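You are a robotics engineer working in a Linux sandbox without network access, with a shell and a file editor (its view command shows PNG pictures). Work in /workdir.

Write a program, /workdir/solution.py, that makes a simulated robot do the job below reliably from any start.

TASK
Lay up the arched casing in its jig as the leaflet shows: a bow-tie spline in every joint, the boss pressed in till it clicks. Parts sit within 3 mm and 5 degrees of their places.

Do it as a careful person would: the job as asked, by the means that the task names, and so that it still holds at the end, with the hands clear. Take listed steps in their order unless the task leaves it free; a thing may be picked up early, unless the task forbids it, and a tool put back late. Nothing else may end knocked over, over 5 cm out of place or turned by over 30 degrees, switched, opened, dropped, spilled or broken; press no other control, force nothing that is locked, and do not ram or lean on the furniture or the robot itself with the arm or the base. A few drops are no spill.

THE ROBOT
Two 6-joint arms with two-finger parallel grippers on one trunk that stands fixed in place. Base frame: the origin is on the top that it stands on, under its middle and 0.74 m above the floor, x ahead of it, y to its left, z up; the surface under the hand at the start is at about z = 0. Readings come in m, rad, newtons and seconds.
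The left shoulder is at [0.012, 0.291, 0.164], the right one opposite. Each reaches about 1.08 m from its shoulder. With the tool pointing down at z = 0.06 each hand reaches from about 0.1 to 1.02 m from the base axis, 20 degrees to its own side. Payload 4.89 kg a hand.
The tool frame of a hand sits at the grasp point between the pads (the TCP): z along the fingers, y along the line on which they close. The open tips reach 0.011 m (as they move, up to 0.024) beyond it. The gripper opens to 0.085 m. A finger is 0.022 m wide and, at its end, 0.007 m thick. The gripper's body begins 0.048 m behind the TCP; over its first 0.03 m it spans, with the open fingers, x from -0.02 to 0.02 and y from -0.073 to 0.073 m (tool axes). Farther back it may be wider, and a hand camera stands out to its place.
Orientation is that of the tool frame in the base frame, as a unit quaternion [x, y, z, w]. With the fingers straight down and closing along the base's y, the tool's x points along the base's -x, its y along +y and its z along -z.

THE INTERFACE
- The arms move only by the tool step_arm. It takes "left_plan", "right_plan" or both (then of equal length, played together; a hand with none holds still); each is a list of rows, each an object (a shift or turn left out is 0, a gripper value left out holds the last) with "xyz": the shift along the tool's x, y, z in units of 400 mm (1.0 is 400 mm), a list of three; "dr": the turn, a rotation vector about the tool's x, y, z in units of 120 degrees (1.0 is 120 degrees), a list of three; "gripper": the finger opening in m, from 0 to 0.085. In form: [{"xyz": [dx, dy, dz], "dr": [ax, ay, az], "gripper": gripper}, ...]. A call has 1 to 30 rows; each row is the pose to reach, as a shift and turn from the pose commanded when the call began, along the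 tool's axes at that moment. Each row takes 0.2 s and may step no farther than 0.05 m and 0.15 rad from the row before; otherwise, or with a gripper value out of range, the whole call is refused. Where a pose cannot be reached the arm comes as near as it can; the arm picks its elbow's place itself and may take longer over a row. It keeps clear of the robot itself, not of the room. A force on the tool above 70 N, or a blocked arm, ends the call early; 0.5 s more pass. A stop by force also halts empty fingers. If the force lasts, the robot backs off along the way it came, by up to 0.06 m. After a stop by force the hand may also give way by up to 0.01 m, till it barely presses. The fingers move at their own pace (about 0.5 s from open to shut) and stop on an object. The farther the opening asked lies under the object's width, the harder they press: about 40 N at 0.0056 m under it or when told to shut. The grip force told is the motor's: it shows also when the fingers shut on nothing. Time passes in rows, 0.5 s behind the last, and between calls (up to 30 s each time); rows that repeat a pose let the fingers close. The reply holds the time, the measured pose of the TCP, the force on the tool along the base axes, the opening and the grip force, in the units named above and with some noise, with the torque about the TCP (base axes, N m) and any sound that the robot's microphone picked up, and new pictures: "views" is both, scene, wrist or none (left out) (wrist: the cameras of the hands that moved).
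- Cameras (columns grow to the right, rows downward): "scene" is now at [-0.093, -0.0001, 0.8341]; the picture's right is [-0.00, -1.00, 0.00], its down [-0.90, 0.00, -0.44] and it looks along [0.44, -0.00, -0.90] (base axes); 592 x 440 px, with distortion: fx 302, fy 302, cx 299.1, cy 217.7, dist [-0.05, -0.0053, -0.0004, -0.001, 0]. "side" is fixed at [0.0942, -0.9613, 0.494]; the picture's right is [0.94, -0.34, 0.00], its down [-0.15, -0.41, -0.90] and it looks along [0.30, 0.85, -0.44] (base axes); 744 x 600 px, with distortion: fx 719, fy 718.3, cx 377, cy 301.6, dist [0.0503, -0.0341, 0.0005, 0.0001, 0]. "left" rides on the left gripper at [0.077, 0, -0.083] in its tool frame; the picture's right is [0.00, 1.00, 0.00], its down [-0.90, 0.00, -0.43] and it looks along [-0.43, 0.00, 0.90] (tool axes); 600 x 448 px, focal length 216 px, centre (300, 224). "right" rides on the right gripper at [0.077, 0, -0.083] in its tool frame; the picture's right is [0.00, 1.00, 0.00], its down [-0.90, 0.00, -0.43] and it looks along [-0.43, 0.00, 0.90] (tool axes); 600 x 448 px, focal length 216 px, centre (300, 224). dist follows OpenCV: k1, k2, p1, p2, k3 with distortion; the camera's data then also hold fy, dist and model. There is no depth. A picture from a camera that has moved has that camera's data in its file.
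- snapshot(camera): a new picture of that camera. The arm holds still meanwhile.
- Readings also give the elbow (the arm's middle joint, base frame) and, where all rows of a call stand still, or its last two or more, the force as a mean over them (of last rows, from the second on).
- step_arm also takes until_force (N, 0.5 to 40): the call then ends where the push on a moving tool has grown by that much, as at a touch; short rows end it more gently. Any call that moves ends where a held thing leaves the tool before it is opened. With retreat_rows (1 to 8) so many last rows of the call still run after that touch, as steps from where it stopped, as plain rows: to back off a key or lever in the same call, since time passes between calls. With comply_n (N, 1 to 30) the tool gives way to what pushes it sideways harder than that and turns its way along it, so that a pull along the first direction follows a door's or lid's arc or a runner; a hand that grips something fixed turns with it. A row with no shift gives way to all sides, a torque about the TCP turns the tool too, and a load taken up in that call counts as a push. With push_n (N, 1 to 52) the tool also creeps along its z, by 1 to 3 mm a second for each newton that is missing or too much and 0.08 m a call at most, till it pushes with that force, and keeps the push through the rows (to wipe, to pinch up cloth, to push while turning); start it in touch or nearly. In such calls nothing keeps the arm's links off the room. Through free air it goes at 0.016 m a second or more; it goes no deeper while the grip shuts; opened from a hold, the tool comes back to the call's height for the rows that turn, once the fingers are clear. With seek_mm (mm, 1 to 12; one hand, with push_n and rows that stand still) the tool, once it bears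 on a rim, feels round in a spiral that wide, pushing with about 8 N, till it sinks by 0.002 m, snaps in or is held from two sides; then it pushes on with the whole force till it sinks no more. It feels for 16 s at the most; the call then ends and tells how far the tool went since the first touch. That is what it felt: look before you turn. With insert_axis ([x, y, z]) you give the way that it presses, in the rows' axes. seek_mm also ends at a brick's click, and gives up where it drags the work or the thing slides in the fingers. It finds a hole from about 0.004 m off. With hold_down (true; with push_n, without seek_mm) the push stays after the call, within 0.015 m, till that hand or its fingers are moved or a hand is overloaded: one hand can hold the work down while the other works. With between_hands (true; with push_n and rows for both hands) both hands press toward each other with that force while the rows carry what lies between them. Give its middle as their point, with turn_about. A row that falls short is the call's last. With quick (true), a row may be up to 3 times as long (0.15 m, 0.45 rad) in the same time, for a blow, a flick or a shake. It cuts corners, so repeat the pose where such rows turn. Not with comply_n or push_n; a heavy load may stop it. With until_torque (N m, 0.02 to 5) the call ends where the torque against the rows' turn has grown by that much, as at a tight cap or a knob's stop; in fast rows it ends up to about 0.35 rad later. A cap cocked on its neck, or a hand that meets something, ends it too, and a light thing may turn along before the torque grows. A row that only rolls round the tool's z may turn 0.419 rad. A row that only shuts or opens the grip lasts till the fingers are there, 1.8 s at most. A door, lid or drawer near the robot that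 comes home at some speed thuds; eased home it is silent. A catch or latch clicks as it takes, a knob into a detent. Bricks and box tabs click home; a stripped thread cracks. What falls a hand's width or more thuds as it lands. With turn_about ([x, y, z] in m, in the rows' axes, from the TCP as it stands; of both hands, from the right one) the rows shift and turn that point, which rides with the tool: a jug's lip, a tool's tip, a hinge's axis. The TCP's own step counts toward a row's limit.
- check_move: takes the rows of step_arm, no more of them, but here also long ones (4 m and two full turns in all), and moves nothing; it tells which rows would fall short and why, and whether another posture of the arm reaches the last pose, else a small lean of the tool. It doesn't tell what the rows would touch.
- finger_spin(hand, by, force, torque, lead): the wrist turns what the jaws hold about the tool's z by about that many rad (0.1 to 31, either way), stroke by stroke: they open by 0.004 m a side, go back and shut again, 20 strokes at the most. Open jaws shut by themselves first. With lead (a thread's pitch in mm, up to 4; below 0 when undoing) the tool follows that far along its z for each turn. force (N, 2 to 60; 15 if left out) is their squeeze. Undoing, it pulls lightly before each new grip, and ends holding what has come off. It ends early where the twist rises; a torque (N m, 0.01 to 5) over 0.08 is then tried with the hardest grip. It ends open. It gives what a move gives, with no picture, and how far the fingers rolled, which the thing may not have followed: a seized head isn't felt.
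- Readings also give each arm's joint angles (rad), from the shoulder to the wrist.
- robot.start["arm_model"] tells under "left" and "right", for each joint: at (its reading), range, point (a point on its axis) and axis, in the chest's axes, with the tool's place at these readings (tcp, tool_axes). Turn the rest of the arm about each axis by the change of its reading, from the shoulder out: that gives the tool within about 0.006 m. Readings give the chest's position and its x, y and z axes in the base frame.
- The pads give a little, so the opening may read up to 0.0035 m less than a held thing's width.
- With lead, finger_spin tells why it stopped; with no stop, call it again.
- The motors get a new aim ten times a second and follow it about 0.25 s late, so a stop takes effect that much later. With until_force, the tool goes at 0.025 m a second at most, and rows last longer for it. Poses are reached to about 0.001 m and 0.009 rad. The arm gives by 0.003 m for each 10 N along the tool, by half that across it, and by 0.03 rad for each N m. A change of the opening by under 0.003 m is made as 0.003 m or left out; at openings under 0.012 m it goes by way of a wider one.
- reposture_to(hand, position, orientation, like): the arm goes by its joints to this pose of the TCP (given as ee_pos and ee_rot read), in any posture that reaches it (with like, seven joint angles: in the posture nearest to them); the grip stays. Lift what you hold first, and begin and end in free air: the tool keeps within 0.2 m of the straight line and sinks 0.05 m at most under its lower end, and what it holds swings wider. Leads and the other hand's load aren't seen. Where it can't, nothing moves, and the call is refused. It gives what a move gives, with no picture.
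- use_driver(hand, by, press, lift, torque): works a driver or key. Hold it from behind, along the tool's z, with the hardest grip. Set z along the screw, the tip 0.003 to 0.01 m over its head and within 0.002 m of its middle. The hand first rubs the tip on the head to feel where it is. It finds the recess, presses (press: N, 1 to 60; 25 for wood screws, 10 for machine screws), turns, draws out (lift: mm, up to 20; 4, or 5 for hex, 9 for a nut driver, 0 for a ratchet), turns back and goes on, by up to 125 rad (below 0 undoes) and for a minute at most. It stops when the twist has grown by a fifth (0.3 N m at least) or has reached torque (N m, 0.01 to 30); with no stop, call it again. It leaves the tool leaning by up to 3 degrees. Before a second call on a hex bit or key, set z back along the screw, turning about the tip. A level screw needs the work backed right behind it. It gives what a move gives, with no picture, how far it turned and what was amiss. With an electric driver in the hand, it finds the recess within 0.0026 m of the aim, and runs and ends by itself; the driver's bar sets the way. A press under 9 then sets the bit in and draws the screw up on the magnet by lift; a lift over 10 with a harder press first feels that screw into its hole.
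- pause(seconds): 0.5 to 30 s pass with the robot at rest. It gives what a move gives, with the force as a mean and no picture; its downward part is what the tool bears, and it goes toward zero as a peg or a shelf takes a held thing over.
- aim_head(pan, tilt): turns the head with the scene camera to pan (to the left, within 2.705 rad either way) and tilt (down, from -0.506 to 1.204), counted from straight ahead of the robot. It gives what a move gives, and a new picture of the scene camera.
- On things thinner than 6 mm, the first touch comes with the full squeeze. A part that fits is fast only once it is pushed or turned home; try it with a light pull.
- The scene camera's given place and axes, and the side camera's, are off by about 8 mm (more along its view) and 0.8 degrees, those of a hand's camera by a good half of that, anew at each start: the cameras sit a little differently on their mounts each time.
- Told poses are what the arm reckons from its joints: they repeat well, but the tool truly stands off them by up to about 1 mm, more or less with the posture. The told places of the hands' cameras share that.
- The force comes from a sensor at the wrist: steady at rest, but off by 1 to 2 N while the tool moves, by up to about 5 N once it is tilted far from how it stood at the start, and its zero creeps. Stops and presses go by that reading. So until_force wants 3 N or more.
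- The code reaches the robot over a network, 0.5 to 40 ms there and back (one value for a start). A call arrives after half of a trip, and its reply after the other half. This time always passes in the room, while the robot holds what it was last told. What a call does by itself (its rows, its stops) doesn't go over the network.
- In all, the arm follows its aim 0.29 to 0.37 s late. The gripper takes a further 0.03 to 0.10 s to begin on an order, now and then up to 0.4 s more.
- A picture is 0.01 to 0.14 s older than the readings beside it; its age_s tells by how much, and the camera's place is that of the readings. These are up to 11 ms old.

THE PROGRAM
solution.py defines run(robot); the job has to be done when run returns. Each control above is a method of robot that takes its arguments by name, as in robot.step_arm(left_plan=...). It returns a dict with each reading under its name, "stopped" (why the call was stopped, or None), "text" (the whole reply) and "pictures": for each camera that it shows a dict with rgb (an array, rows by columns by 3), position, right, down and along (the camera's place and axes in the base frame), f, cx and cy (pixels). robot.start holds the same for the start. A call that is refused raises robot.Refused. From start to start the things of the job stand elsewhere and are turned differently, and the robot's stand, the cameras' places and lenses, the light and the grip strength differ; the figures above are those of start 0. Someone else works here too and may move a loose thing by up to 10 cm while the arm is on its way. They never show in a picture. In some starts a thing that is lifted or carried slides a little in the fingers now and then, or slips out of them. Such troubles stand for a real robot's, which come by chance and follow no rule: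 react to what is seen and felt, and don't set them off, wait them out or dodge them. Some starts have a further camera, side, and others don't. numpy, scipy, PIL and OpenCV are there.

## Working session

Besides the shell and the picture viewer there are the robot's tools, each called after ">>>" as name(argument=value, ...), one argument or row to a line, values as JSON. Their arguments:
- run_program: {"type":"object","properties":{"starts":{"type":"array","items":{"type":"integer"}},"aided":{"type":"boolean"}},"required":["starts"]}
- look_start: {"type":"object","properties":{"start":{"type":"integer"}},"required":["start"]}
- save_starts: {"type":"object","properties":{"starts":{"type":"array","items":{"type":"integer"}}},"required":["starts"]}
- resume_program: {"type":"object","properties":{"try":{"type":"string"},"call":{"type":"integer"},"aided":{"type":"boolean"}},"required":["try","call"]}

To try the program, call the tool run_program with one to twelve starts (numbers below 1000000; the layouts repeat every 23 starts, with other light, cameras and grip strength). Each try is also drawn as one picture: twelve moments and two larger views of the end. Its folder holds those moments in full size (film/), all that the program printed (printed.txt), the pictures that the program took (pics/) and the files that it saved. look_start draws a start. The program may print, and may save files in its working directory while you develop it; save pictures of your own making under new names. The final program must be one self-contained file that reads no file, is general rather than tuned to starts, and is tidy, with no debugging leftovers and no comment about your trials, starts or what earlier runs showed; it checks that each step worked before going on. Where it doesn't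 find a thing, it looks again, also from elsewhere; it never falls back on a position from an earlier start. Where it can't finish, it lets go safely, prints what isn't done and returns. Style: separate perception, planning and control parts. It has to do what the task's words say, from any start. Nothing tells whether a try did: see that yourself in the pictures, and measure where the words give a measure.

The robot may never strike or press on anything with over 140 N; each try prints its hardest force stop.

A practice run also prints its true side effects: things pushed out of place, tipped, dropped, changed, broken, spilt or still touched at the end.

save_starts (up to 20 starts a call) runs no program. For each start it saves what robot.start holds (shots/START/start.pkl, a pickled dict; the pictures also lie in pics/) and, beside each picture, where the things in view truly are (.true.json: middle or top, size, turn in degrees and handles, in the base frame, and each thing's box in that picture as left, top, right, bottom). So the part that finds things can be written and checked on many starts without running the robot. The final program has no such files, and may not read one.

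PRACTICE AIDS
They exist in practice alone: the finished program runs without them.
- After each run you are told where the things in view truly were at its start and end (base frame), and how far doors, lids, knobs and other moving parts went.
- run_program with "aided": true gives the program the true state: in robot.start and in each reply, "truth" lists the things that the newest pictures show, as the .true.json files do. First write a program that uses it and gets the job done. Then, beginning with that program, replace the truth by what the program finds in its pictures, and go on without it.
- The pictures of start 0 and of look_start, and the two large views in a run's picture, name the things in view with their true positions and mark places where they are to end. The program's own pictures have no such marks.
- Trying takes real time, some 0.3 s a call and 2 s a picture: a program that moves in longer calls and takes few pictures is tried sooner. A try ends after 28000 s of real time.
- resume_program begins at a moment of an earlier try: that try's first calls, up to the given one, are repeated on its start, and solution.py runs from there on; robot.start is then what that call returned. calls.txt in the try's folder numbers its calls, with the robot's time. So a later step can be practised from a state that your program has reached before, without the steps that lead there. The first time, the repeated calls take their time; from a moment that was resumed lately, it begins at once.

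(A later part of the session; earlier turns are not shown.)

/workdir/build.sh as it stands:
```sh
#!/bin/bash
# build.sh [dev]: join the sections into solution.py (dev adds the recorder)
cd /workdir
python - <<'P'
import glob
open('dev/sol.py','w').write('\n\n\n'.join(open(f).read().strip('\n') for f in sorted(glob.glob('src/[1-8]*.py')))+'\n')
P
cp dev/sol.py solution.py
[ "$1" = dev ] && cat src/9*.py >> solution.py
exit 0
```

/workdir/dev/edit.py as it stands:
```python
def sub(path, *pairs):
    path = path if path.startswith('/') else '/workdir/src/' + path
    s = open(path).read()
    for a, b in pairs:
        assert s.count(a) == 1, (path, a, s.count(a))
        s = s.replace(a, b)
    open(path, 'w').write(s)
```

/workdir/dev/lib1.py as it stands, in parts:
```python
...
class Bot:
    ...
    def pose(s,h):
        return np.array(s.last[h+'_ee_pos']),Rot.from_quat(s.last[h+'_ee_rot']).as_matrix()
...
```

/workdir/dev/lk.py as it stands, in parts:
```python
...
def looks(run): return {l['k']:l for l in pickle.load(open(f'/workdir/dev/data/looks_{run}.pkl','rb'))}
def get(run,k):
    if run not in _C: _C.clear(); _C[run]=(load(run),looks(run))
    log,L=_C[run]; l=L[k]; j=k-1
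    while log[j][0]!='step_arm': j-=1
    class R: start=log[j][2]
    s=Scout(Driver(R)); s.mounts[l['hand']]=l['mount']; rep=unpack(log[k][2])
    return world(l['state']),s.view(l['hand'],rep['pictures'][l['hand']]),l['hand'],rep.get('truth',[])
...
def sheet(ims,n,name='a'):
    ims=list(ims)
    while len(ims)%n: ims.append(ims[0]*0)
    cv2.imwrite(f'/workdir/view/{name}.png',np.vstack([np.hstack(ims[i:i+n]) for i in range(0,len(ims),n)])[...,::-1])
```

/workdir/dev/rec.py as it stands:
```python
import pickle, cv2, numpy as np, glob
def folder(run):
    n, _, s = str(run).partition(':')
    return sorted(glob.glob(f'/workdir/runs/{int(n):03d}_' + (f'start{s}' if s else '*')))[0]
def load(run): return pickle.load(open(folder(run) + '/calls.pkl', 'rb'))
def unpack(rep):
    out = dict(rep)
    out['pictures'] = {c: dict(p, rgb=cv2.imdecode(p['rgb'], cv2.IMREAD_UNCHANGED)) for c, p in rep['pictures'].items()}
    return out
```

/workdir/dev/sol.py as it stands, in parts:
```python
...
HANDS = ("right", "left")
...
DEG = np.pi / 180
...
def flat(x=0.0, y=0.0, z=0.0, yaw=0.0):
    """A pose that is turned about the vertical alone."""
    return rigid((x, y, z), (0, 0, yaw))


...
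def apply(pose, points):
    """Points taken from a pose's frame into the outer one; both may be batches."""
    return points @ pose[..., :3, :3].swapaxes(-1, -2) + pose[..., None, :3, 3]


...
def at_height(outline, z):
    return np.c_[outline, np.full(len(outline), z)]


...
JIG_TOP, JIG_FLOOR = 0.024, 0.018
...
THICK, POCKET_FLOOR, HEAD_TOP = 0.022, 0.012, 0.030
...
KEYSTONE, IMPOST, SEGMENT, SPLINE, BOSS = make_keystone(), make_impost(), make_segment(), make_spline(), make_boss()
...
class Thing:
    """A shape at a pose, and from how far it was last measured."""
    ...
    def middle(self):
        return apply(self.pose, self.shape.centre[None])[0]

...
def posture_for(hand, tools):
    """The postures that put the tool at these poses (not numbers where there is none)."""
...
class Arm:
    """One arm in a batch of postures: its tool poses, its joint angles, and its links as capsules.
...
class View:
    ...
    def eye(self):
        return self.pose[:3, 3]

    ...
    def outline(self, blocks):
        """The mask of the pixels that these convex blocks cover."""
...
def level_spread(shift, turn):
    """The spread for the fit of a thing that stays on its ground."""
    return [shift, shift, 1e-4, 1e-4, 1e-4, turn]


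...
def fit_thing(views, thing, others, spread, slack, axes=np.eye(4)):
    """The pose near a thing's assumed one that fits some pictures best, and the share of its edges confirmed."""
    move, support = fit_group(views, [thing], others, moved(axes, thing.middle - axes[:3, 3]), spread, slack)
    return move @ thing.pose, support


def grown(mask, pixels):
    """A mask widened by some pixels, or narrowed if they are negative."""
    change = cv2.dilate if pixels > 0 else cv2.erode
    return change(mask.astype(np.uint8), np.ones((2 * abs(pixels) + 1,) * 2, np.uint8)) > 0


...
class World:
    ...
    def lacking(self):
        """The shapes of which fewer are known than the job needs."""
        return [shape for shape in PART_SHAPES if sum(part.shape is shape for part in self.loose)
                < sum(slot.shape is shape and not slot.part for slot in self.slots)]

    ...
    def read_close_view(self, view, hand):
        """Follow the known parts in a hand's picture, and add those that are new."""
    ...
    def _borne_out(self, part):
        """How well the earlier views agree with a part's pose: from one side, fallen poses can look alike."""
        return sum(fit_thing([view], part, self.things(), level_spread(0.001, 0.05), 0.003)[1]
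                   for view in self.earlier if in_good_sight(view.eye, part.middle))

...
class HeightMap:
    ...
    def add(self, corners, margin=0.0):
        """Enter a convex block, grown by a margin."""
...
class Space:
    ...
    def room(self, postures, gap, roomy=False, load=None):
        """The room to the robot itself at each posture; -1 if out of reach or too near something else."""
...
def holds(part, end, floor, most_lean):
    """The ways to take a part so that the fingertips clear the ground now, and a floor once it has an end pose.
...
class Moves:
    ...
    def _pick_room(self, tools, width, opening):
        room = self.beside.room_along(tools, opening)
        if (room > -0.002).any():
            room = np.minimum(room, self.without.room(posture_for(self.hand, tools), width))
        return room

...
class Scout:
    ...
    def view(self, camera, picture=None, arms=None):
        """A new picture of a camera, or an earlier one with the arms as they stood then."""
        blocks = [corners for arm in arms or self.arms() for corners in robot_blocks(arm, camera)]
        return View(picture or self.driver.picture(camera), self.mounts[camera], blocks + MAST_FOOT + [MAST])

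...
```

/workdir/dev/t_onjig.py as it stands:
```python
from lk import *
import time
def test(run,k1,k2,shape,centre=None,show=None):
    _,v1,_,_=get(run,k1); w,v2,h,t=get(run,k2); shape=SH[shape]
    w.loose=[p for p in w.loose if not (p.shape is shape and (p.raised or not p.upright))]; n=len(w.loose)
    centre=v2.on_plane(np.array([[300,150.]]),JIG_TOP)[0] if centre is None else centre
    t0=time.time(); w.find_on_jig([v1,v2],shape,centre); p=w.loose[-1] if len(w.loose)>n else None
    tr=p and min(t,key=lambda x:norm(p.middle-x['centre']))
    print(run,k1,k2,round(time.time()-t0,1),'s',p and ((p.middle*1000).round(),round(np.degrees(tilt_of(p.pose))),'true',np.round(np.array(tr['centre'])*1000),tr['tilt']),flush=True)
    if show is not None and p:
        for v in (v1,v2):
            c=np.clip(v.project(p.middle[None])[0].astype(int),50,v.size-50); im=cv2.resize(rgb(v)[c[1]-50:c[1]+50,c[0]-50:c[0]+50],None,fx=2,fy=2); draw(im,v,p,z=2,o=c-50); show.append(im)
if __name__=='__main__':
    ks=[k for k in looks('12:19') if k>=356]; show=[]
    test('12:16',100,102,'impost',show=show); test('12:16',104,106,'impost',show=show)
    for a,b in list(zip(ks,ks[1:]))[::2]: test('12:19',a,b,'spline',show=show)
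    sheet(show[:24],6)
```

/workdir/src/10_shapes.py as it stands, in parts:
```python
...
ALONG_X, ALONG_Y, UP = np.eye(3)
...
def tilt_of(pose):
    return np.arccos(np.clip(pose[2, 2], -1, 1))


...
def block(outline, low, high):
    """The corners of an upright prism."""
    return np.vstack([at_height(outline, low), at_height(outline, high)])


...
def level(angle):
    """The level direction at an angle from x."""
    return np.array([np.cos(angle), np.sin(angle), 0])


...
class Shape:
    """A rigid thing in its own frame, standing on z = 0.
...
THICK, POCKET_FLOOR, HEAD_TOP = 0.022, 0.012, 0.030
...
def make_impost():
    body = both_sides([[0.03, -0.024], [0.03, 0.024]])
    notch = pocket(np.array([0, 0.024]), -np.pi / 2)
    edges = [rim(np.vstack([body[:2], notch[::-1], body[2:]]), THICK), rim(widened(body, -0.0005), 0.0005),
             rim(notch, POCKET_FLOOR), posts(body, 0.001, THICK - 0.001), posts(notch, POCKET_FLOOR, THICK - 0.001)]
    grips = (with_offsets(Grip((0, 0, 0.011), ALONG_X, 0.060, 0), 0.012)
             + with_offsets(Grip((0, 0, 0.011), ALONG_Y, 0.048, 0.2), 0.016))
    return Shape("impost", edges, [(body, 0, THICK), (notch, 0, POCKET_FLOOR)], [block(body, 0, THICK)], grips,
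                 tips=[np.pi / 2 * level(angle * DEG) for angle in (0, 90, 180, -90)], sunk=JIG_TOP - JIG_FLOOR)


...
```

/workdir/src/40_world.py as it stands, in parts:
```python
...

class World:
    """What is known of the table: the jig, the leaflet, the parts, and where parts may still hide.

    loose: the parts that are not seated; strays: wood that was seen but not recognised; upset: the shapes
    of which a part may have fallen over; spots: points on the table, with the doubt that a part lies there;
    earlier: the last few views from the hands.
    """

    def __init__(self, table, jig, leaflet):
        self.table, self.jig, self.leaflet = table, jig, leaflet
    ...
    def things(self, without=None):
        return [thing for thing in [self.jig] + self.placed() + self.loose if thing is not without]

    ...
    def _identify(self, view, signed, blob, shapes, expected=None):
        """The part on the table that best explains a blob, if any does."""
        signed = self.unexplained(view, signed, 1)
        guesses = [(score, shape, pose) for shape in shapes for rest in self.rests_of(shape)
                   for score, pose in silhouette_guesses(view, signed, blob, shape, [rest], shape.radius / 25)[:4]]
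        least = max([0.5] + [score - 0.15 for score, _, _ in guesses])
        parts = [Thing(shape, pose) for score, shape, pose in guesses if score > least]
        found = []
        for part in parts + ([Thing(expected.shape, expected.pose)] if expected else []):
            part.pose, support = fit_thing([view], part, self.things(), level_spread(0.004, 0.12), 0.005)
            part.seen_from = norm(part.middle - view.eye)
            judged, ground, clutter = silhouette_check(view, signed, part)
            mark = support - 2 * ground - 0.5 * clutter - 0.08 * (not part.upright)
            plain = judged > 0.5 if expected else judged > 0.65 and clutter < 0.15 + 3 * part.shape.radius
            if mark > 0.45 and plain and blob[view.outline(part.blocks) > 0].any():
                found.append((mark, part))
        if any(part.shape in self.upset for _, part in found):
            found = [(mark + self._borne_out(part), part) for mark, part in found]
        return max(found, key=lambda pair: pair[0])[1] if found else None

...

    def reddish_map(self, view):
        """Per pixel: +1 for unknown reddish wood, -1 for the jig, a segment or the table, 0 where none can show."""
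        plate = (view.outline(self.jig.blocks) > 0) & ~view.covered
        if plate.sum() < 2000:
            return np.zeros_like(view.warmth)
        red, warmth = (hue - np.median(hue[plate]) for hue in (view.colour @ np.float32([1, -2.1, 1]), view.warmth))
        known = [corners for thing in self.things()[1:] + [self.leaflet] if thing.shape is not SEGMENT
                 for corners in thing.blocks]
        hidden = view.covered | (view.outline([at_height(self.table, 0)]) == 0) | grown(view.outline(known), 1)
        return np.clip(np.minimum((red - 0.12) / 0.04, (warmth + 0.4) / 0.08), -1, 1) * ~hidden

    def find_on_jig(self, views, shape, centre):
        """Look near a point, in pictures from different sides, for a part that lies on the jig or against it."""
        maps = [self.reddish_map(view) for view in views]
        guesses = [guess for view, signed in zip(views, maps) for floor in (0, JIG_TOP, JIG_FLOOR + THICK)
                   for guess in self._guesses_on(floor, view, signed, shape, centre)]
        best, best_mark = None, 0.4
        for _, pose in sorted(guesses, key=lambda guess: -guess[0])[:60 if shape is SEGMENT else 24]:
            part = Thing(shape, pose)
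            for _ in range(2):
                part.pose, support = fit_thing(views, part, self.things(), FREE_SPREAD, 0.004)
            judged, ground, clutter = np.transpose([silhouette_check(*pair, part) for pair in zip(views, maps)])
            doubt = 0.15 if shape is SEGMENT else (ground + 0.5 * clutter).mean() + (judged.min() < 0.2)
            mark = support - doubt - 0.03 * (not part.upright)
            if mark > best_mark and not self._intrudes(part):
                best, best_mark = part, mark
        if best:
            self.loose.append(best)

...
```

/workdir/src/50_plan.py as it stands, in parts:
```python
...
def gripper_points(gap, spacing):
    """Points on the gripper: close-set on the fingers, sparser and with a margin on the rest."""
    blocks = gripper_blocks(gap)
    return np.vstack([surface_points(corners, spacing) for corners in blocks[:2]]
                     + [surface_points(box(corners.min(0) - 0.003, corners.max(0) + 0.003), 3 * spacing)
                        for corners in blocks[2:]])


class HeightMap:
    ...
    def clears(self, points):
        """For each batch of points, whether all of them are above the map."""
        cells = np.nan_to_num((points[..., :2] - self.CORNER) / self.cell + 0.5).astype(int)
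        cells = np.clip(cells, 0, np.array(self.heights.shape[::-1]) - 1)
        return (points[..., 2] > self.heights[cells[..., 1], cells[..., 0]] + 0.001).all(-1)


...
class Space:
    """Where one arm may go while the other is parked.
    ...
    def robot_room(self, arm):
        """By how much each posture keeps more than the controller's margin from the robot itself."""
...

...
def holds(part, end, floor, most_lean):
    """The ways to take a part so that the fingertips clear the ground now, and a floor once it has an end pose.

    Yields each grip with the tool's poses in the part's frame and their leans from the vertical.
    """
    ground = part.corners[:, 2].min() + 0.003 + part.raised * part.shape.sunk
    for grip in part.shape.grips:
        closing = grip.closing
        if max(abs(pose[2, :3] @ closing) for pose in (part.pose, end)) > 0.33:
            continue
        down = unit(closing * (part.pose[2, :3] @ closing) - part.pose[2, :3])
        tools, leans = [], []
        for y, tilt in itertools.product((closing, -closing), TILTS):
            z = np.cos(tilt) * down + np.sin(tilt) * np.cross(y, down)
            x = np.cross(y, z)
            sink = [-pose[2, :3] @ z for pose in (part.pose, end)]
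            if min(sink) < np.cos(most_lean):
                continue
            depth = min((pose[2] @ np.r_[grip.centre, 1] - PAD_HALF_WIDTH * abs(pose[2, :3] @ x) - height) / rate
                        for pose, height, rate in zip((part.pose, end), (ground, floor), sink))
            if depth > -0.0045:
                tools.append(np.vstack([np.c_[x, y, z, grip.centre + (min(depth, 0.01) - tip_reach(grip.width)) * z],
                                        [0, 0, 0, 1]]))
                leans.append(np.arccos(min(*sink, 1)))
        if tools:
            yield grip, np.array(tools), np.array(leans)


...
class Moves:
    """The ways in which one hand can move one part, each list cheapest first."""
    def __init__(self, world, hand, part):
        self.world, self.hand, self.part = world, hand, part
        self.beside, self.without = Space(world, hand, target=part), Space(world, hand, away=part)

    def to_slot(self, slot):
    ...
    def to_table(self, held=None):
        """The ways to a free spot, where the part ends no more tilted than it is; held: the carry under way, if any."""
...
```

```bash
cd /workdir/dev && cat t_upset2.py; python pic.py '15:30#129' '15:30#131' '15:31#549' '15:31#551' '15:33#76' '15:33#105' >/dev/null 2>&1; cat pic.py | head -20
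```

```text
from lk import *
import sys,collections
for run in sys.argv[1:]:
    n=0; bad=[]; earlier=[]
    for k in looks(run):
        w,v,h,t=get(run,k); w.earlier=earlier
        if not w.upset&{BOSS,SPLINE}: earlier=earlier[-2:]+[v]; continue
        w.loose=[p for p in w.loose if p.raised or p.shape not in w.upset or norm(p.middle-v.eye)>0.3]; old=list(w.loose)
        w.read_close_view(v,h); earlier=w.earlier
        for p in w.loose:
            if p.raised or not t or p in old or p.seen_from>0.3 or p.shape not in w.upset: continue
            tr=min(t,key=lambda x:norm(p.middle-x['centre'])); n+=tr['tilt']>10
            f=(lambda a:min(a,180-a)) if p.shape is SPLINE else (lambda a:a)
            if p.shape.name not in tr['name'] or abs(f(np.degrees(tilt_of(p.pose)))-f(tr['tilt']))>20 or norm(p.middle-tr['centre'])>0.005:
                bad.append(f"#{k} {p.shape.name} tilt{np.degrees(tilt_of(p.pose)):.0f} true {tr['name'][:5]} {tr['tilt']} d{p.seen_from:.2f} err{norm(p.middle-tr['centre'])*1000:.0f}")
    print(run,n,'tipped;',len(bad),'\n   '.join(bad),flush=True)
import sys; from rec import *
ims=[]
for a in sys.argv[1:]:
    run,k=a.rsplit('#',1); log=load(run)
    for c,p in unpack(log[int(k)][2])['pictures'].items(): ims.append(cv2.resize(p['rgb'][:,:,::-1],(600,448)))
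ims+=[np.zeros_like(ims[0])]*(len(ims)%2 if len(ims)>1 else 0)
cv2.imwrite('/workdir/view/a.png', ims[0] if len(ims)==1 else np.vstack([np.hstack(ims[k:k+2]) for k in range(0,len(ims),2)]))
```

View /workdir/view/a.png

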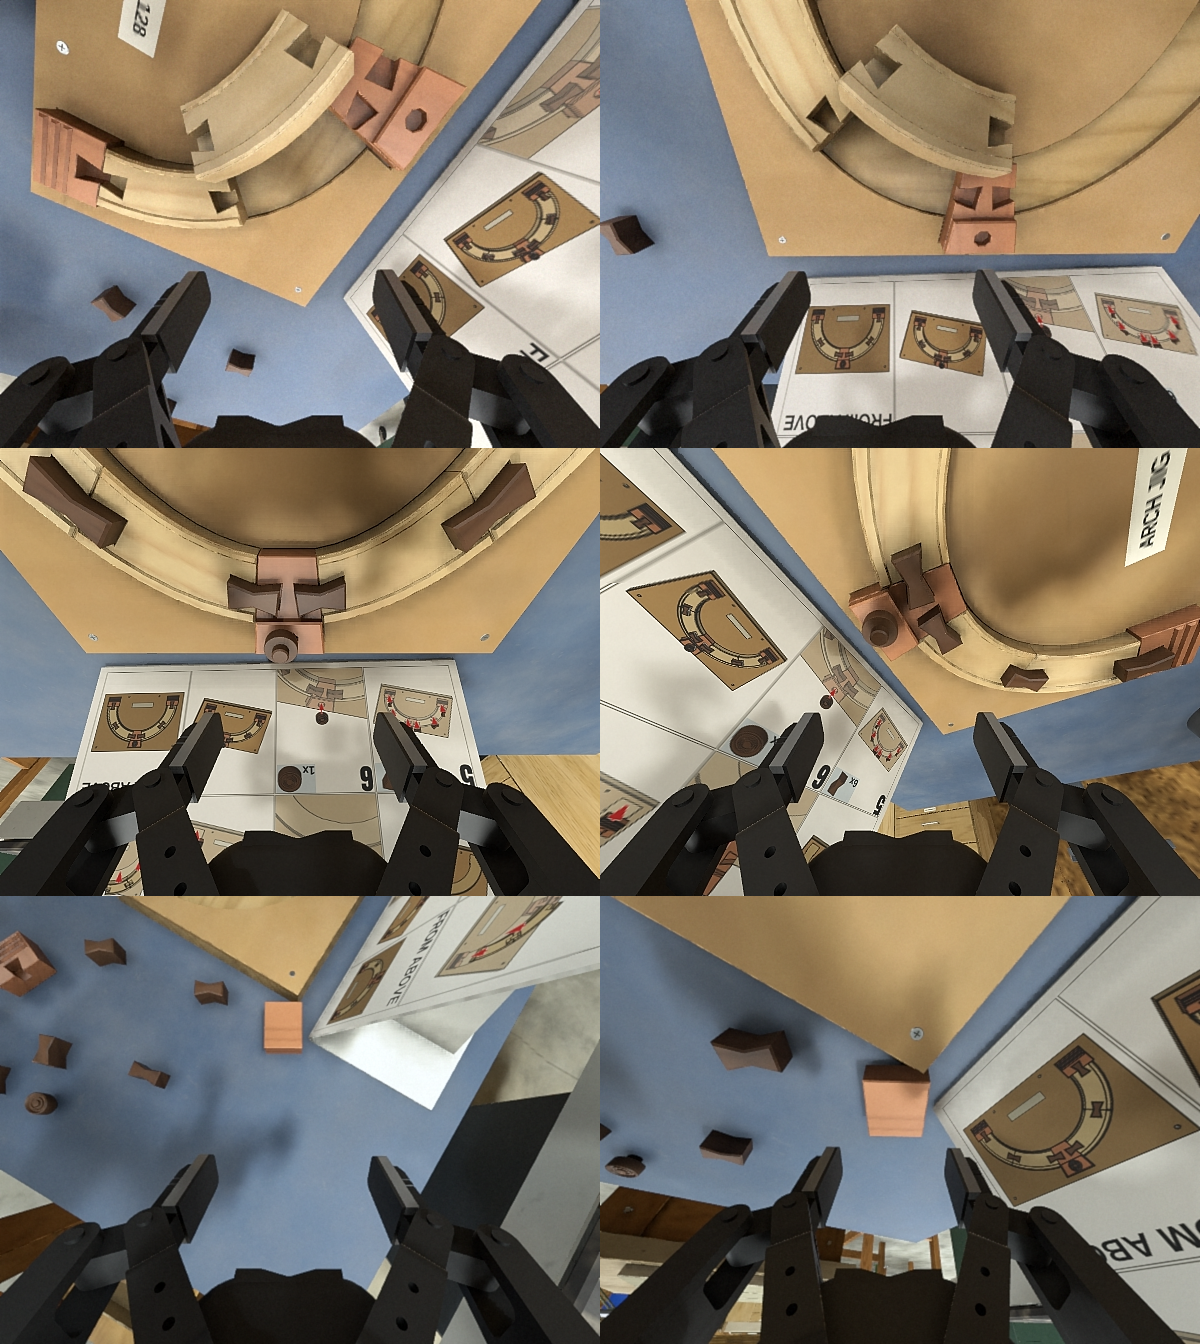

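```bash
cd /workdir/dev && python - <<'E'
from edit import sub
sub('40_world.py',
('''    def reddish_map(self, view):
        """Per pixel: +1 for unknown reddish wood, -1 for the jig, a segment or the table, 0 where none can show."""
        plate = (view.outline(self.jig.blocks) > 0) & ~view.covered
        if plate.sum() < 2000:
            return np.zeros_like(view.warmth)
        red, warmth = (hue - np.median(hue[plate]) for hue in (view.colour @ np.float32([1, -2.1, 1]), view.warmth))
        known = [corners for thing in self.things()[1:] + [self.leaflet] if thing.shape is not SEGMENT
                 for corners in thing.blocks]
        hidden = view.covered | (view.outline([at_height(self.table, 0)]) == 0) | grown(view.outline(known), 1)
        return np.clip(np.minimum((red - 0.12) / 0.04, (warmth + 0.4) / 0.08), -1, 1) * ~hidden
''','''    def reddish_map(self, view):
        """Per pixel: +1 for unknown reddish or dark wood, -1 for what it may lie on, 0 where it cannot show."""
        def pixels_of(things):
            return grown(view.outline([corners for thing in things for corners in thing.blocks]), 1)

        plate = pixels_of([self.jig]) & ~view.covered
        if plate.sum() < 2000:
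            return np.zeros_like(view.warmth)
        red, warmth = (hue - np.median(hue[plate]) for hue in (view.colour @ np.float32([1, -2.1, 1]), view.warmth))
        signed = np.minimum((red - 0.12) / 0.04, (warmth + 0.4) / 0.08)
        placed, brightness = self.placed(), view.colour[..., 0]
        alike = [part for part in placed + self.loose if part.shape in (SPLINE, BOSS) or part not in placed]
        hidden = view.covered | (view.outline([at_height(self.table, 0)]) == 0) | pixels_of(alike + [self.leaflet])
        for part in placed:
            face = pixels_of([part]) & ~hidden
            if part.shape in (KEYSTONE, IMPOST) and face.any():
                signed[face] = (np.percentile(brightness[face], 70) - brightness[face] - 0.25) / 0.08
        return np.clip(signed, -1, 1) * ~hidden
'''))
sub('50_plan.py',
('''    ground = part.corners[:, 2].min() + 0.003 + part.raised * part.shape.sunk
    for grip in part.shape.grips:
        closing = grip.closing
        if max(abs(pose[2, :3] @ closing) for pose in (part.pose, end)) > 0.33:
            continue
''','''    lowest = part.corners[:, 2].min()
    for grip, clearance in itertools.product(part.shape.grips, (0.009, 0.003) if part.raised else (0.003,)):
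        closing = grip.closing
        slope = abs(part.pose[2, :3] @ closing)
        if slope > 0.55 or abs(end[2, :3] @ closing) > 0.33:
            continue
        ground = lowest + clearance + slope * (grip.width / 2 + 0.007)
'''))
E
cd .. && ./build.sh && cd dev && timeout 500 python - <<'E'
from t_onjig import *
show=[]
test('15:31',549,551,'boss',np.array([.44,.02,.03]),show)
ks=[k for k in looks('15:31') if 551<k<700]
for a,b in list(zip(ks,ks[1:]))[:24]:
    w,v,h,t=get('15:31',b)
    if norm(v.eye[:2]-[.44,.02])<.2: test('15:31',a,b,'boss',show=show)
test('12:16',100,102,'impost',show=show); test('12:16',104,106,'impost',show=show)
for a,b in ((360,362),(422,424),(432,438),(441,447)): test('12:19',a,b,'spline',show=show)
test('13:12',434,436,'boss');test('13:12',434,436,'spline'); test('13:12',434,436,'impost')
w,v,h,t=get('15:30',134)
for p in w.loose:
    if p.raised:
        for hand in HANDS:
            r=Moves(w,hand,p).to_table(); print(p.shape.name,hand,len(r),[(round(c.cost,1),(c.hold[:3,3]*1000).round()) for c in r[:2]])
ims=[]
for k in (549,551):
    w,v,h,t=get('15:31',k); m=w.reddish_map(v); ims.append(np.dstack([((m+1)*127).astype(np.uint8)]*3))
sheet(ims,2)
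E
```

```text
15:31 549 551 2.2 s None
15:31 561 563 1.3 s None
15:31 573 575 1.4 s None
15:31 575 577 1.9 s (array([446.,  13.,  55.]), 37, 'true', array([447.,  13.,  58.]), 180)
15:31 577 579 2.2 s None
15:31 579 581 2.1 s (array([447.,  15.,  55.]), 32, 'true', array([447.,  13.,  58.]), 180)
15:31 619 621 0.9 s None
12:16 100 102 3.2 s (array([ 321., -131.,   49.]), 89, 'true', array([ 321., -131.,   48.]), 90)
12:16 104 106 4.4 s (array([ 316., -134.,   46.]), 88, 'true', array([ 321., -131.,   48.]), 90)
12:19 360 362 1.8 s (array([357.,   4.,  44.]), 90, 'true', array([358.,   3.,  42.]), 90)
12:19 422 424 2.2 s (array([358.,   4.,  41.]), 91, 'true', array([358.,   3.,  42.]), 90)
12:19 432 438 2.3 s (array([357.,   2.,  44.]), 89, 'true', array([358.,   3.,  42.]), 90)
12:19 441 447 2.0 s (array([357.,   1.,  45.]), 89, 'true', array([358.,   3.,  42.]), 90)
13:12 434 436 1.5 s None
13:12 434 436 1.7 s None
13:12 434 436 1.6 s None
segment right 0 []
segment left 0 []
```

View /workdir/view/a.png

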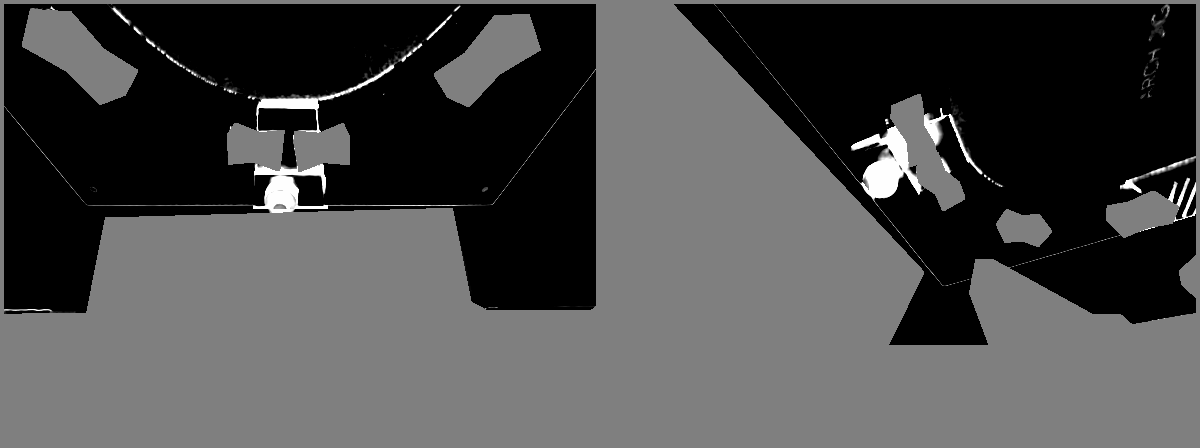

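```bash
cd /workdir/dev && python - <<'E'
from edit import sub
sub('40_world.py',
('''        guesses = [guess for view, signed in zip(views, maps) for floor in (0, JIG_TOP, JIG_FLOOR + THICK)
''','''        floors = 0, JIG_TOP, JIG_FLOOR + THICK, JIG_FLOOR + HEAD_TOP
        guesses = [guess for view, signed in zip(views, maps) for floor in floors
'''))
E
cd .. && ./build.sh && cd dev && timeout 500 python - <<'E'
from t_onjig import *
show=[]
for a,b in ((549,551),(573,575),(575,577),(577,579),(579,581)): test('15:31',a,b,'boss',show=show)
w,v,h,t=get('15:30',134)
p=[p for p in w.loose if p.raised][0]
print(p.middle,p.corners[:,2].min())
for g,tools,leans in holds(p,np.eye(4),0.003,62*DEG):
    T=p.pose@tools; m=Moves(w,'left',p)
    print(g.cost,len(tools),np.degrees(leans).round()[:4],(tools[0,:3,3]*1000).round(1),m._pick_room(T,g.width,g.width+.006).max().round(3), m.beside.room(posture_for('left',T),g.width+.006).max().round(3))
E
```

```text
15:31 549 551 2.5 s None
15:31 573 575 1.8 s None
15:31 575 577 2.5 s (array([448.,  13.,  56.]), 40, 'true', array([447.,  13.,  58.]), 180)
15:31 577 579 2.9 s (array([447.,  14.,  60.]), 179, 'true', array([447.,  13.,  58.]), 180)
15:31 579 581 2.8 s (array([447.,  14.,  60.]), 179, 'true', array([447.,  13.,  58.]), 180)
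[0.34618842 0.02434251 0.045751  ] 0.022960668534906185
4 10 [25. 27. 27. 31.] [-25.1  -2.1  31. ] -1.0 -1.0
4 26 [25. 27. 27. 31.] [-25.7  -2.1  24.4] -1.0 -1.0
1 10 [25. 27. 27. 32.] [-12.6  -0.5  30.4] -1.0 -1.0
1 26 [25. 27. 27. 32.] [-12.9  -0.5  24. ] -0.02 -0.02
0 10 [25. 27. 27. 32.] [ 0.   0.  30.2] -1.0 -1.0
0 26 [25. 27. 27. 32.] [ 0.   0.  23.6] -0.023 -0.023
1 10 [25. 27. 27. 32.] [12.6 -0.5 30.4] -1.0 -1.0
1 26 [25. 27. 27. 32.] [12.9 -0.5 24. ] -0.024 -0.024
4 10 [25. 27. 27. 31.] [25.1 -2.1 31. ] -1.0 -1.0
4 26 [25. 27. 27. 31.] [25.7 -2.2 24.4] -0.025 -0.025
```

```bash
cd /workdir/dev && python - <<'E'
from edit import sub
sub('50_plan.py',
('''        self.beside, self.without = Space(world, hand, target=part), Space(world, hand, away=part)
''','''        self.without = Space(world, hand, away=part)
        self.beside = self.without if part.raised else Space(world, hand, target=part)
'''))
E
cd .. && ./build.sh && cd dev && timeout 500 python - <<'E'
from t_onjig import *
w,v,h,t=get('15:30',134)
p=[p for p in w.loose if p.raised][0]
for hand in HANDS:
  m=Moves(w,hand,p)
  for g,tools,leans in holds(p,np.eye(4),0.003,62*DEG):
    T=p.pose@tools; arm=Arm(hand,posture_for(hand,T),g.width)
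    free=m.without.tight.clears(apply(T,gripper_points(round(g.width+.006,4),0.004)))
    print(hand,g.cost,len(tools),(tools[0,:3,3]*1000).round(1),m._pick_room(T,g.width,g.width+.006).max().round(3),free.sum(),np.where(arm.reachable,m.without.robot_room(arm),-1).max().round(3))
  r=m.to_table(); print(len(r),[(round(c.cost,1),(c.hold[:3,3]*1000).round()) for c in r[:2]])
E
```

```text
right 4 10 [-25.1  -2.1  31. ] 0.111 10 0.113
right 4 26 [-25.7  -2.1  24.4] -1.0 0 0.129
right 1 10 [-12.6  -0.5  30.4] 0.102 10 0.104
right 1 26 [-12.9  -0.5  24. ] 0.082 2 0.119
right 0 10 [ 0.   0.  30.2] 0.094 10 0.096
right 0 26 [ 0.   0.  23.6] -1.0 0 0.108
right 1 10 [12.6 -0.5 30.4] 0.086 10 0.089
right 1 26 [12.9 -0.5 24. ] 0.051 2 0.103
right 4 10 [25.1 -2.1 31. ] 0.075 10 0.082
right 4 26 [25.7 -2.2 24.4] -1.0 0 0.096
713 [(np.float64(5.6), array([ 0.,  0., 30.])), (np.float64(5.6), array([ 0.,  0., 30.]))]
left 4 10 [-25.1  -2.1  31. ] 0.115 10 0.116
left 4 26 [-25.7  -2.1  24.4] -1.0 0 0.116
left 1 10 [-12.6  -0.5  30.4] 0.117 10 0.117
left 1 26 [-12.9  -0.5  24. ] 0.117 2 0.117
left 0 10 [ 0.   0.  30.2] 0.118 10 0.119
left 0 26 [ 0.   0.  23.6] -0.023 0 0.119
left 1 10 [12.6 -0.5 30.4] 0.12 10 0.121
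left 1 26 [12.9 -0.5 24. ] 0.12 2 0.121
left 4 10 [25.1 -2.1 31. ] 0.123 10 0.123
left 4 26 [25.7 -2.2 24.4] -0.025 0 0.123
590 [(np.float64(5.8), array([ 0.,  0., 30.])), (np.float64(5.8), array([ 0.,  0., 30.]))]
```

```bash
cd /workdir/dev && python - <<'E'
from edit import sub
sub('10_shapes.py',
('''    return Shape("impost", edges, [(body, 0, THICK), (notch, 0, POCKET_FLOOR)], [block(body, 0, THICK)], grips,
                 tips=[np.pi / 2 * level(angle * DEG) for angle in (0, 90, 180, -90)], sunk=JIG_TOP - JIG_FLOOR)
''','''    tips = [np.pi / 2 * level(angle * DEG) for angle in (0, 90, 180, -90)] + [np.pi * ALONG_X]
    return Shape("impost", edges, [(body, 0, THICK), (notch, 0, POCKET_FLOOR)], [block(body, 0, THICK)], grips,
                 tips=tips, sunk=JIG_TOP - JIG_FLOOR)
'''))
E
cd .. && ./build.sh && cd dev && cat > t_upset3.py <<'E'
from lk import *
import sys
for run in sys.argv[1:]:
    out=[]; earlier=[]
    for k in looks(run):
        w,v,h,t=get(run,k); w.earlier=earlier
        if not any(p.shape is IMPOST for p in w.loose) and IMPOST not in w.lacking(): break
        w.upset.add(IMPOST)
        w.loose=[p for p in w.loose if p.raised or p.shape is not IMPOST]; old=list(w.loose)
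        w.read_close_view(v,h); earlier=w.earlier
        for p in w.loose:
            if p.raised or not t or p in old or p.shape is not IMPOST: continue
            tr=min(t,key=lambda x:norm(p.middle-x['centre']))
            ok=abs(np.degrees(tilt_of(p.pose))-tr['tilt'])<20
            out.append(f"{'' if ok else 'BAD#%d:'%k}{np.degrees(tilt_of(p.pose)):.0f}/{tr['tilt']}@{p.seen_from:.2f}")
    print(run,' '.join(out),flush=True)
E
(timeout 570 python t_upset3.py 15:33 15:30 15:31 13:0 13:3 13:7 > /tmp/p1.txt 2>&1 & timeout 570 python t_upset3.py 13:12 13:16 13:20 12:12 12:14 12:16 12:19 > /tmp/p2.txt 2>&1; wait; cat /tmp/p1.txt /tmp/p2.txt | cut -c1-300)
```

```text
15:33 0/0@0.32 0/0@0.45 0/0@0.34 0/0@0.18 0/0@0.34 BAD#76:0/180@0.31 0/0@0.17 180/180@0.18
15:30 0/0@0.32 0/0@0.33 0/0@0.26 0/0@0.18 0/0@0.17
15:31 0/0@0.33 0/0@0.29 0/0@0.15 0/0@0.24 0/0@0.18 0/0@0.18
13:0 0/0@0.34 0/0@0.29 0/0@0.18 0/0@0.29 0/0@0.17
13:3 0/0@0.34 0/0@0.29 0/0@0.18 0/0@0.36 0/0@0.18
13:7 0/0@0.39 0/0@0.41 0/0@0.26 0/0@0.18 0/0@0.17
13:12 0/0@0.44 0/0@0.29 0/0@0.28 0/0@0.18 0/0@0.18
13:16 0/0@0.35 0/0@0.37 0/0@0.29 0/0@0.19 0/0@0.19
13:20 0/0@0.30 0/0@0.40 0/0@0.18 0/0@0.17 0/0@0.24 BAD#62:180/0@0.17 0/0@0.17
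12:12 0/0@0.37 0/0@0.35 0/0@0.18 0/0@0.18
12:14 0/0@0.28 0/0@0.28 0/0@0.40 0/0@0.18 0/0@0.18
12:16 0/0@0.41 0/0@0.46 0/0@0.40 0/0@0.19 0/0@0.23 0/0@0.19 0/0@0.19
12:19 0/0@0.30 0/0@0.44 0/0@0.18 0/0@0.22 0/0@0.18 0/0@0.19
```

```bash
cd /workdir/dev && timeout 500 python - <<'E'
from lk import *
import sol
def go(run,ks):
    earlier=[]
    allk=sorted(looks(run))
    for k in ks:
        earlier=[get(run,j)[1] for j in allk if j<k][-3:]
        w,v,h,t=get(run,k); w.earlier=earlier; w.upset.add(IMPOST)
        for p in [p for p in w.loose if p.shape is IMPOST and norm(p.middle-v.eye)<0.25]:
            w.loose.remove(p); out=[]
            for yaw in (0,np.pi):
              for rest in (IMPOST.rests[0],IMPOST.rests[-1]):
                q=Thing(IMPOST,p.pose@flat(yaw=yaw)@rest)
                q.pose,s=fit_thing([v],q,w.things(),level_spread(0.004,0.12),0.005)
                out.append(f"t{np.degrees(tilt_of(q.pose)):.0f}y{yaw:.0f}: {s:.2f}+{w._borne_out(q):.2f}")
            print(run,k,out)
go('13:20',[k for k in looks('13:20') if 40<k<90]); go('15:33',[58,83,105]); go('15:30',[k for k in looks('15:30') if 40<k<90]); go('12:19',[k for k in looks('12:19') if 40<k<90])
E
```

```text
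13:20 43 ['t0y0: 0.00+1.65', 't180y0: 0.00+1.53', 't0y3: 0.00+1.27', 't180y3: 0.00+1.58']
13:20 46 ['t0y0: 0.75+1.66', 't180y0: 0.78+1.53', 't0y3: 0.55+1.28', 't180y3: 0.82+1.58']
13:20 62 ['t0y0: 0.85+0.00', 't180y0: 0.84+0.00', 't0y3: 0.77+0.00', 't180y3: 0.82+0.00']
13:20 62 ['t0y0: 0.79+1.51', 't180y0: 0.84+1.55', 't0y3: 0.64+1.09', 't180y3: 0.83+1.62']
13:20 81 ['t0y0: 0.83+0.85', 't180y0: 0.79+0.84', 't0y3: 0.70+0.76', 't180y3: 0.77+0.82']
15:33 58 ['t0y0: 0.94+0.95', 't180y0: 0.78+0.86', 't0y3: 0.74+0.81', 't180y3: 0.74+0.84']
15:33 83 ['t0y0: 0.90+1.84', 't180y0: 0.75+1.70', 't0y3: 0.72+1.67', 't180y3: 0.75+1.70']
15:33 105 ['t0y0: 0.61+0.67', 't180y0: 0.91+0.92', 't0y3: 0.58+0.68', 't180y3: 0.91+0.92']
15:30 57 ['t0y0: 0.89+0.94', 't180y0: 0.84+0.85', 't0y3: 0.68+0.79', 't180y3: 0.80+0.90']
15:30 79 ['t0y0: 0.90+1.88', 't180y0: 0.68+1.75', 't0y3: 0.71+1.53', 't180y3: 0.71+1.72']
12:19 82 ['t0y0: 0.93+0.00', 't180y0: 0.82+0.00', 't0y3: 0.70+0.00', 't180y3: 0.81+0.00']
```

```bash
cd /workdir/dev && (timeout 280 python t_upset2.py 13:16 13:20 13:3 > /tmp/p1.txt 2>&1 & timeout 280 python t_upset2.py 13:0 13:7 12:12 12:14 > /tmp/p2.txt 2>&1; wait; cat /tmp/p1.txt /tmp/p2.txt | cut -c1-200); python - <<'E'
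from edit import sub
sub('40_world.py',
('''            mark = support - 2 * ground - 0.5 * clutter - 0.08 * (not part.upright)
''','''            unlikely = 0 if part.upright else 0.08 if tilt_of(part.pose) < 135 * DEG else 0.2
            mark = support - 2 * ground - 0.5 * clutter - unlikely
'''))
E
cd .. && ./build.sh && cd dev; echo ---; (timeout 280 python t_upset2.py 13:16 13:20 13:3 > /tmp/p1.txt 2>&1 & timeout 280 python t_upset2.py 13:0 13:7 12:12 12:14 > /tmp/p2.txt 2>&1; wait; cat /tmp/p1.txt /tmp/p2.txt | cut -c1-200)
```

```text
13:16 2 tipped; 0 
13:20 4 tipped; 0 
13:3 14 tipped; 1 #430 boss tilt0 true round 46 d0.18 err3
13:0 19 tipped; 1 #426 boss tilt0 true round 180 d0.21 err1
13:7 0 tipped; 0 
12:12 0 tipped; 0 
12:14 0 tipped; 0 
---
13:16 2 tipped; 0 
13:20 4 tipped; 0 
13:3 14 tipped; 1 #430 boss tilt0 true round 46 d0.18 err3
13:0 19 tipped; 3 #426 boss tilt0 true round 180 d0.21 err1
   #453 boss tilt0 true round 180 d0.22 err2
   #465 boss tilt0 true round 180 d0.22 err2
13:7 0 tipped; 0 
12:12 0 tipped; 0 
12:14 0 tipped; 0 
```

```bash
cd /workdir/dev && python - <<'E'
from edit import sub
sub('40_world.py',
('''            unlikely = 0 if part.upright else 0.08 if tilt_of(part.pose) < 135 * DEG else 0.2
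            mark = support - 2 * ground - 0.5 * clutter - unlikely
''','''            mark = support - 2 * ground - 0.5 * clutter - unlikeliness(part)
'''),
('''class World:
''','''def unlikeliness(part):
    """By how much a pose has to fit better than the upright one; an impost's plain underside fits too easily."""
    plain_side_up = part.shape is IMPOST and tilt_of(part.pose) > 135 * DEG
    return 0.08 * (not part.upright) + 0.12 * plain_side_up


class World:
'''))
E
cd .. && ./build.sh && cd dev; timeout 300 python t_upset3.py 15:33 13:20; timeout 200 python - <<'E'
from lk import *
w,v,h,t=get('15:33',105); w.upset.add(IMPOST); w.read_close_view(v,h)
p=[p for p in w.loose if p.shape is IMPOST][0]
for _ in range(3):
    if p.upright: break
    r=sorted([c for hand in HANDS for c in Moves(w,hand,p).to_table()],key=lambda c:c.cost)
    print(round(np.degrees(tilt_of(p.pose))),p.middle.round(3),len(r),r and (round(r[0].cost,1),round(np.degrees(tilt_of(r[0].goal)))))
    if not r: break
    p.pose=r[0].goal
E
```

```text
15:33 0/0@0.32 0/0@0.45 0/0@0.34 0/0@0.18 0/0@0.34 BAD#76:0/180@0.31 0/0@0.17 180/180@0.18
13:20 0/0@0.30 0/0@0.40 0/0@0.18 0/0@0.17 0/0@0.24 BAD#62:180/0@0.17 0/0@0.17
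180 [ 0.483 -0.183  0.011] 1999 (np.float64(29.1), 90)
90 [ 0.469 -0.251  0.024] 1843 (np.float64(5.7), 0)
```

```bash
cd /workdir && ./build.sh dev && grep -n "^_SABOTAGE" solution.py && cp -r src dev/src_v13
```

```text
2112:_SABOTAGE = 0
```

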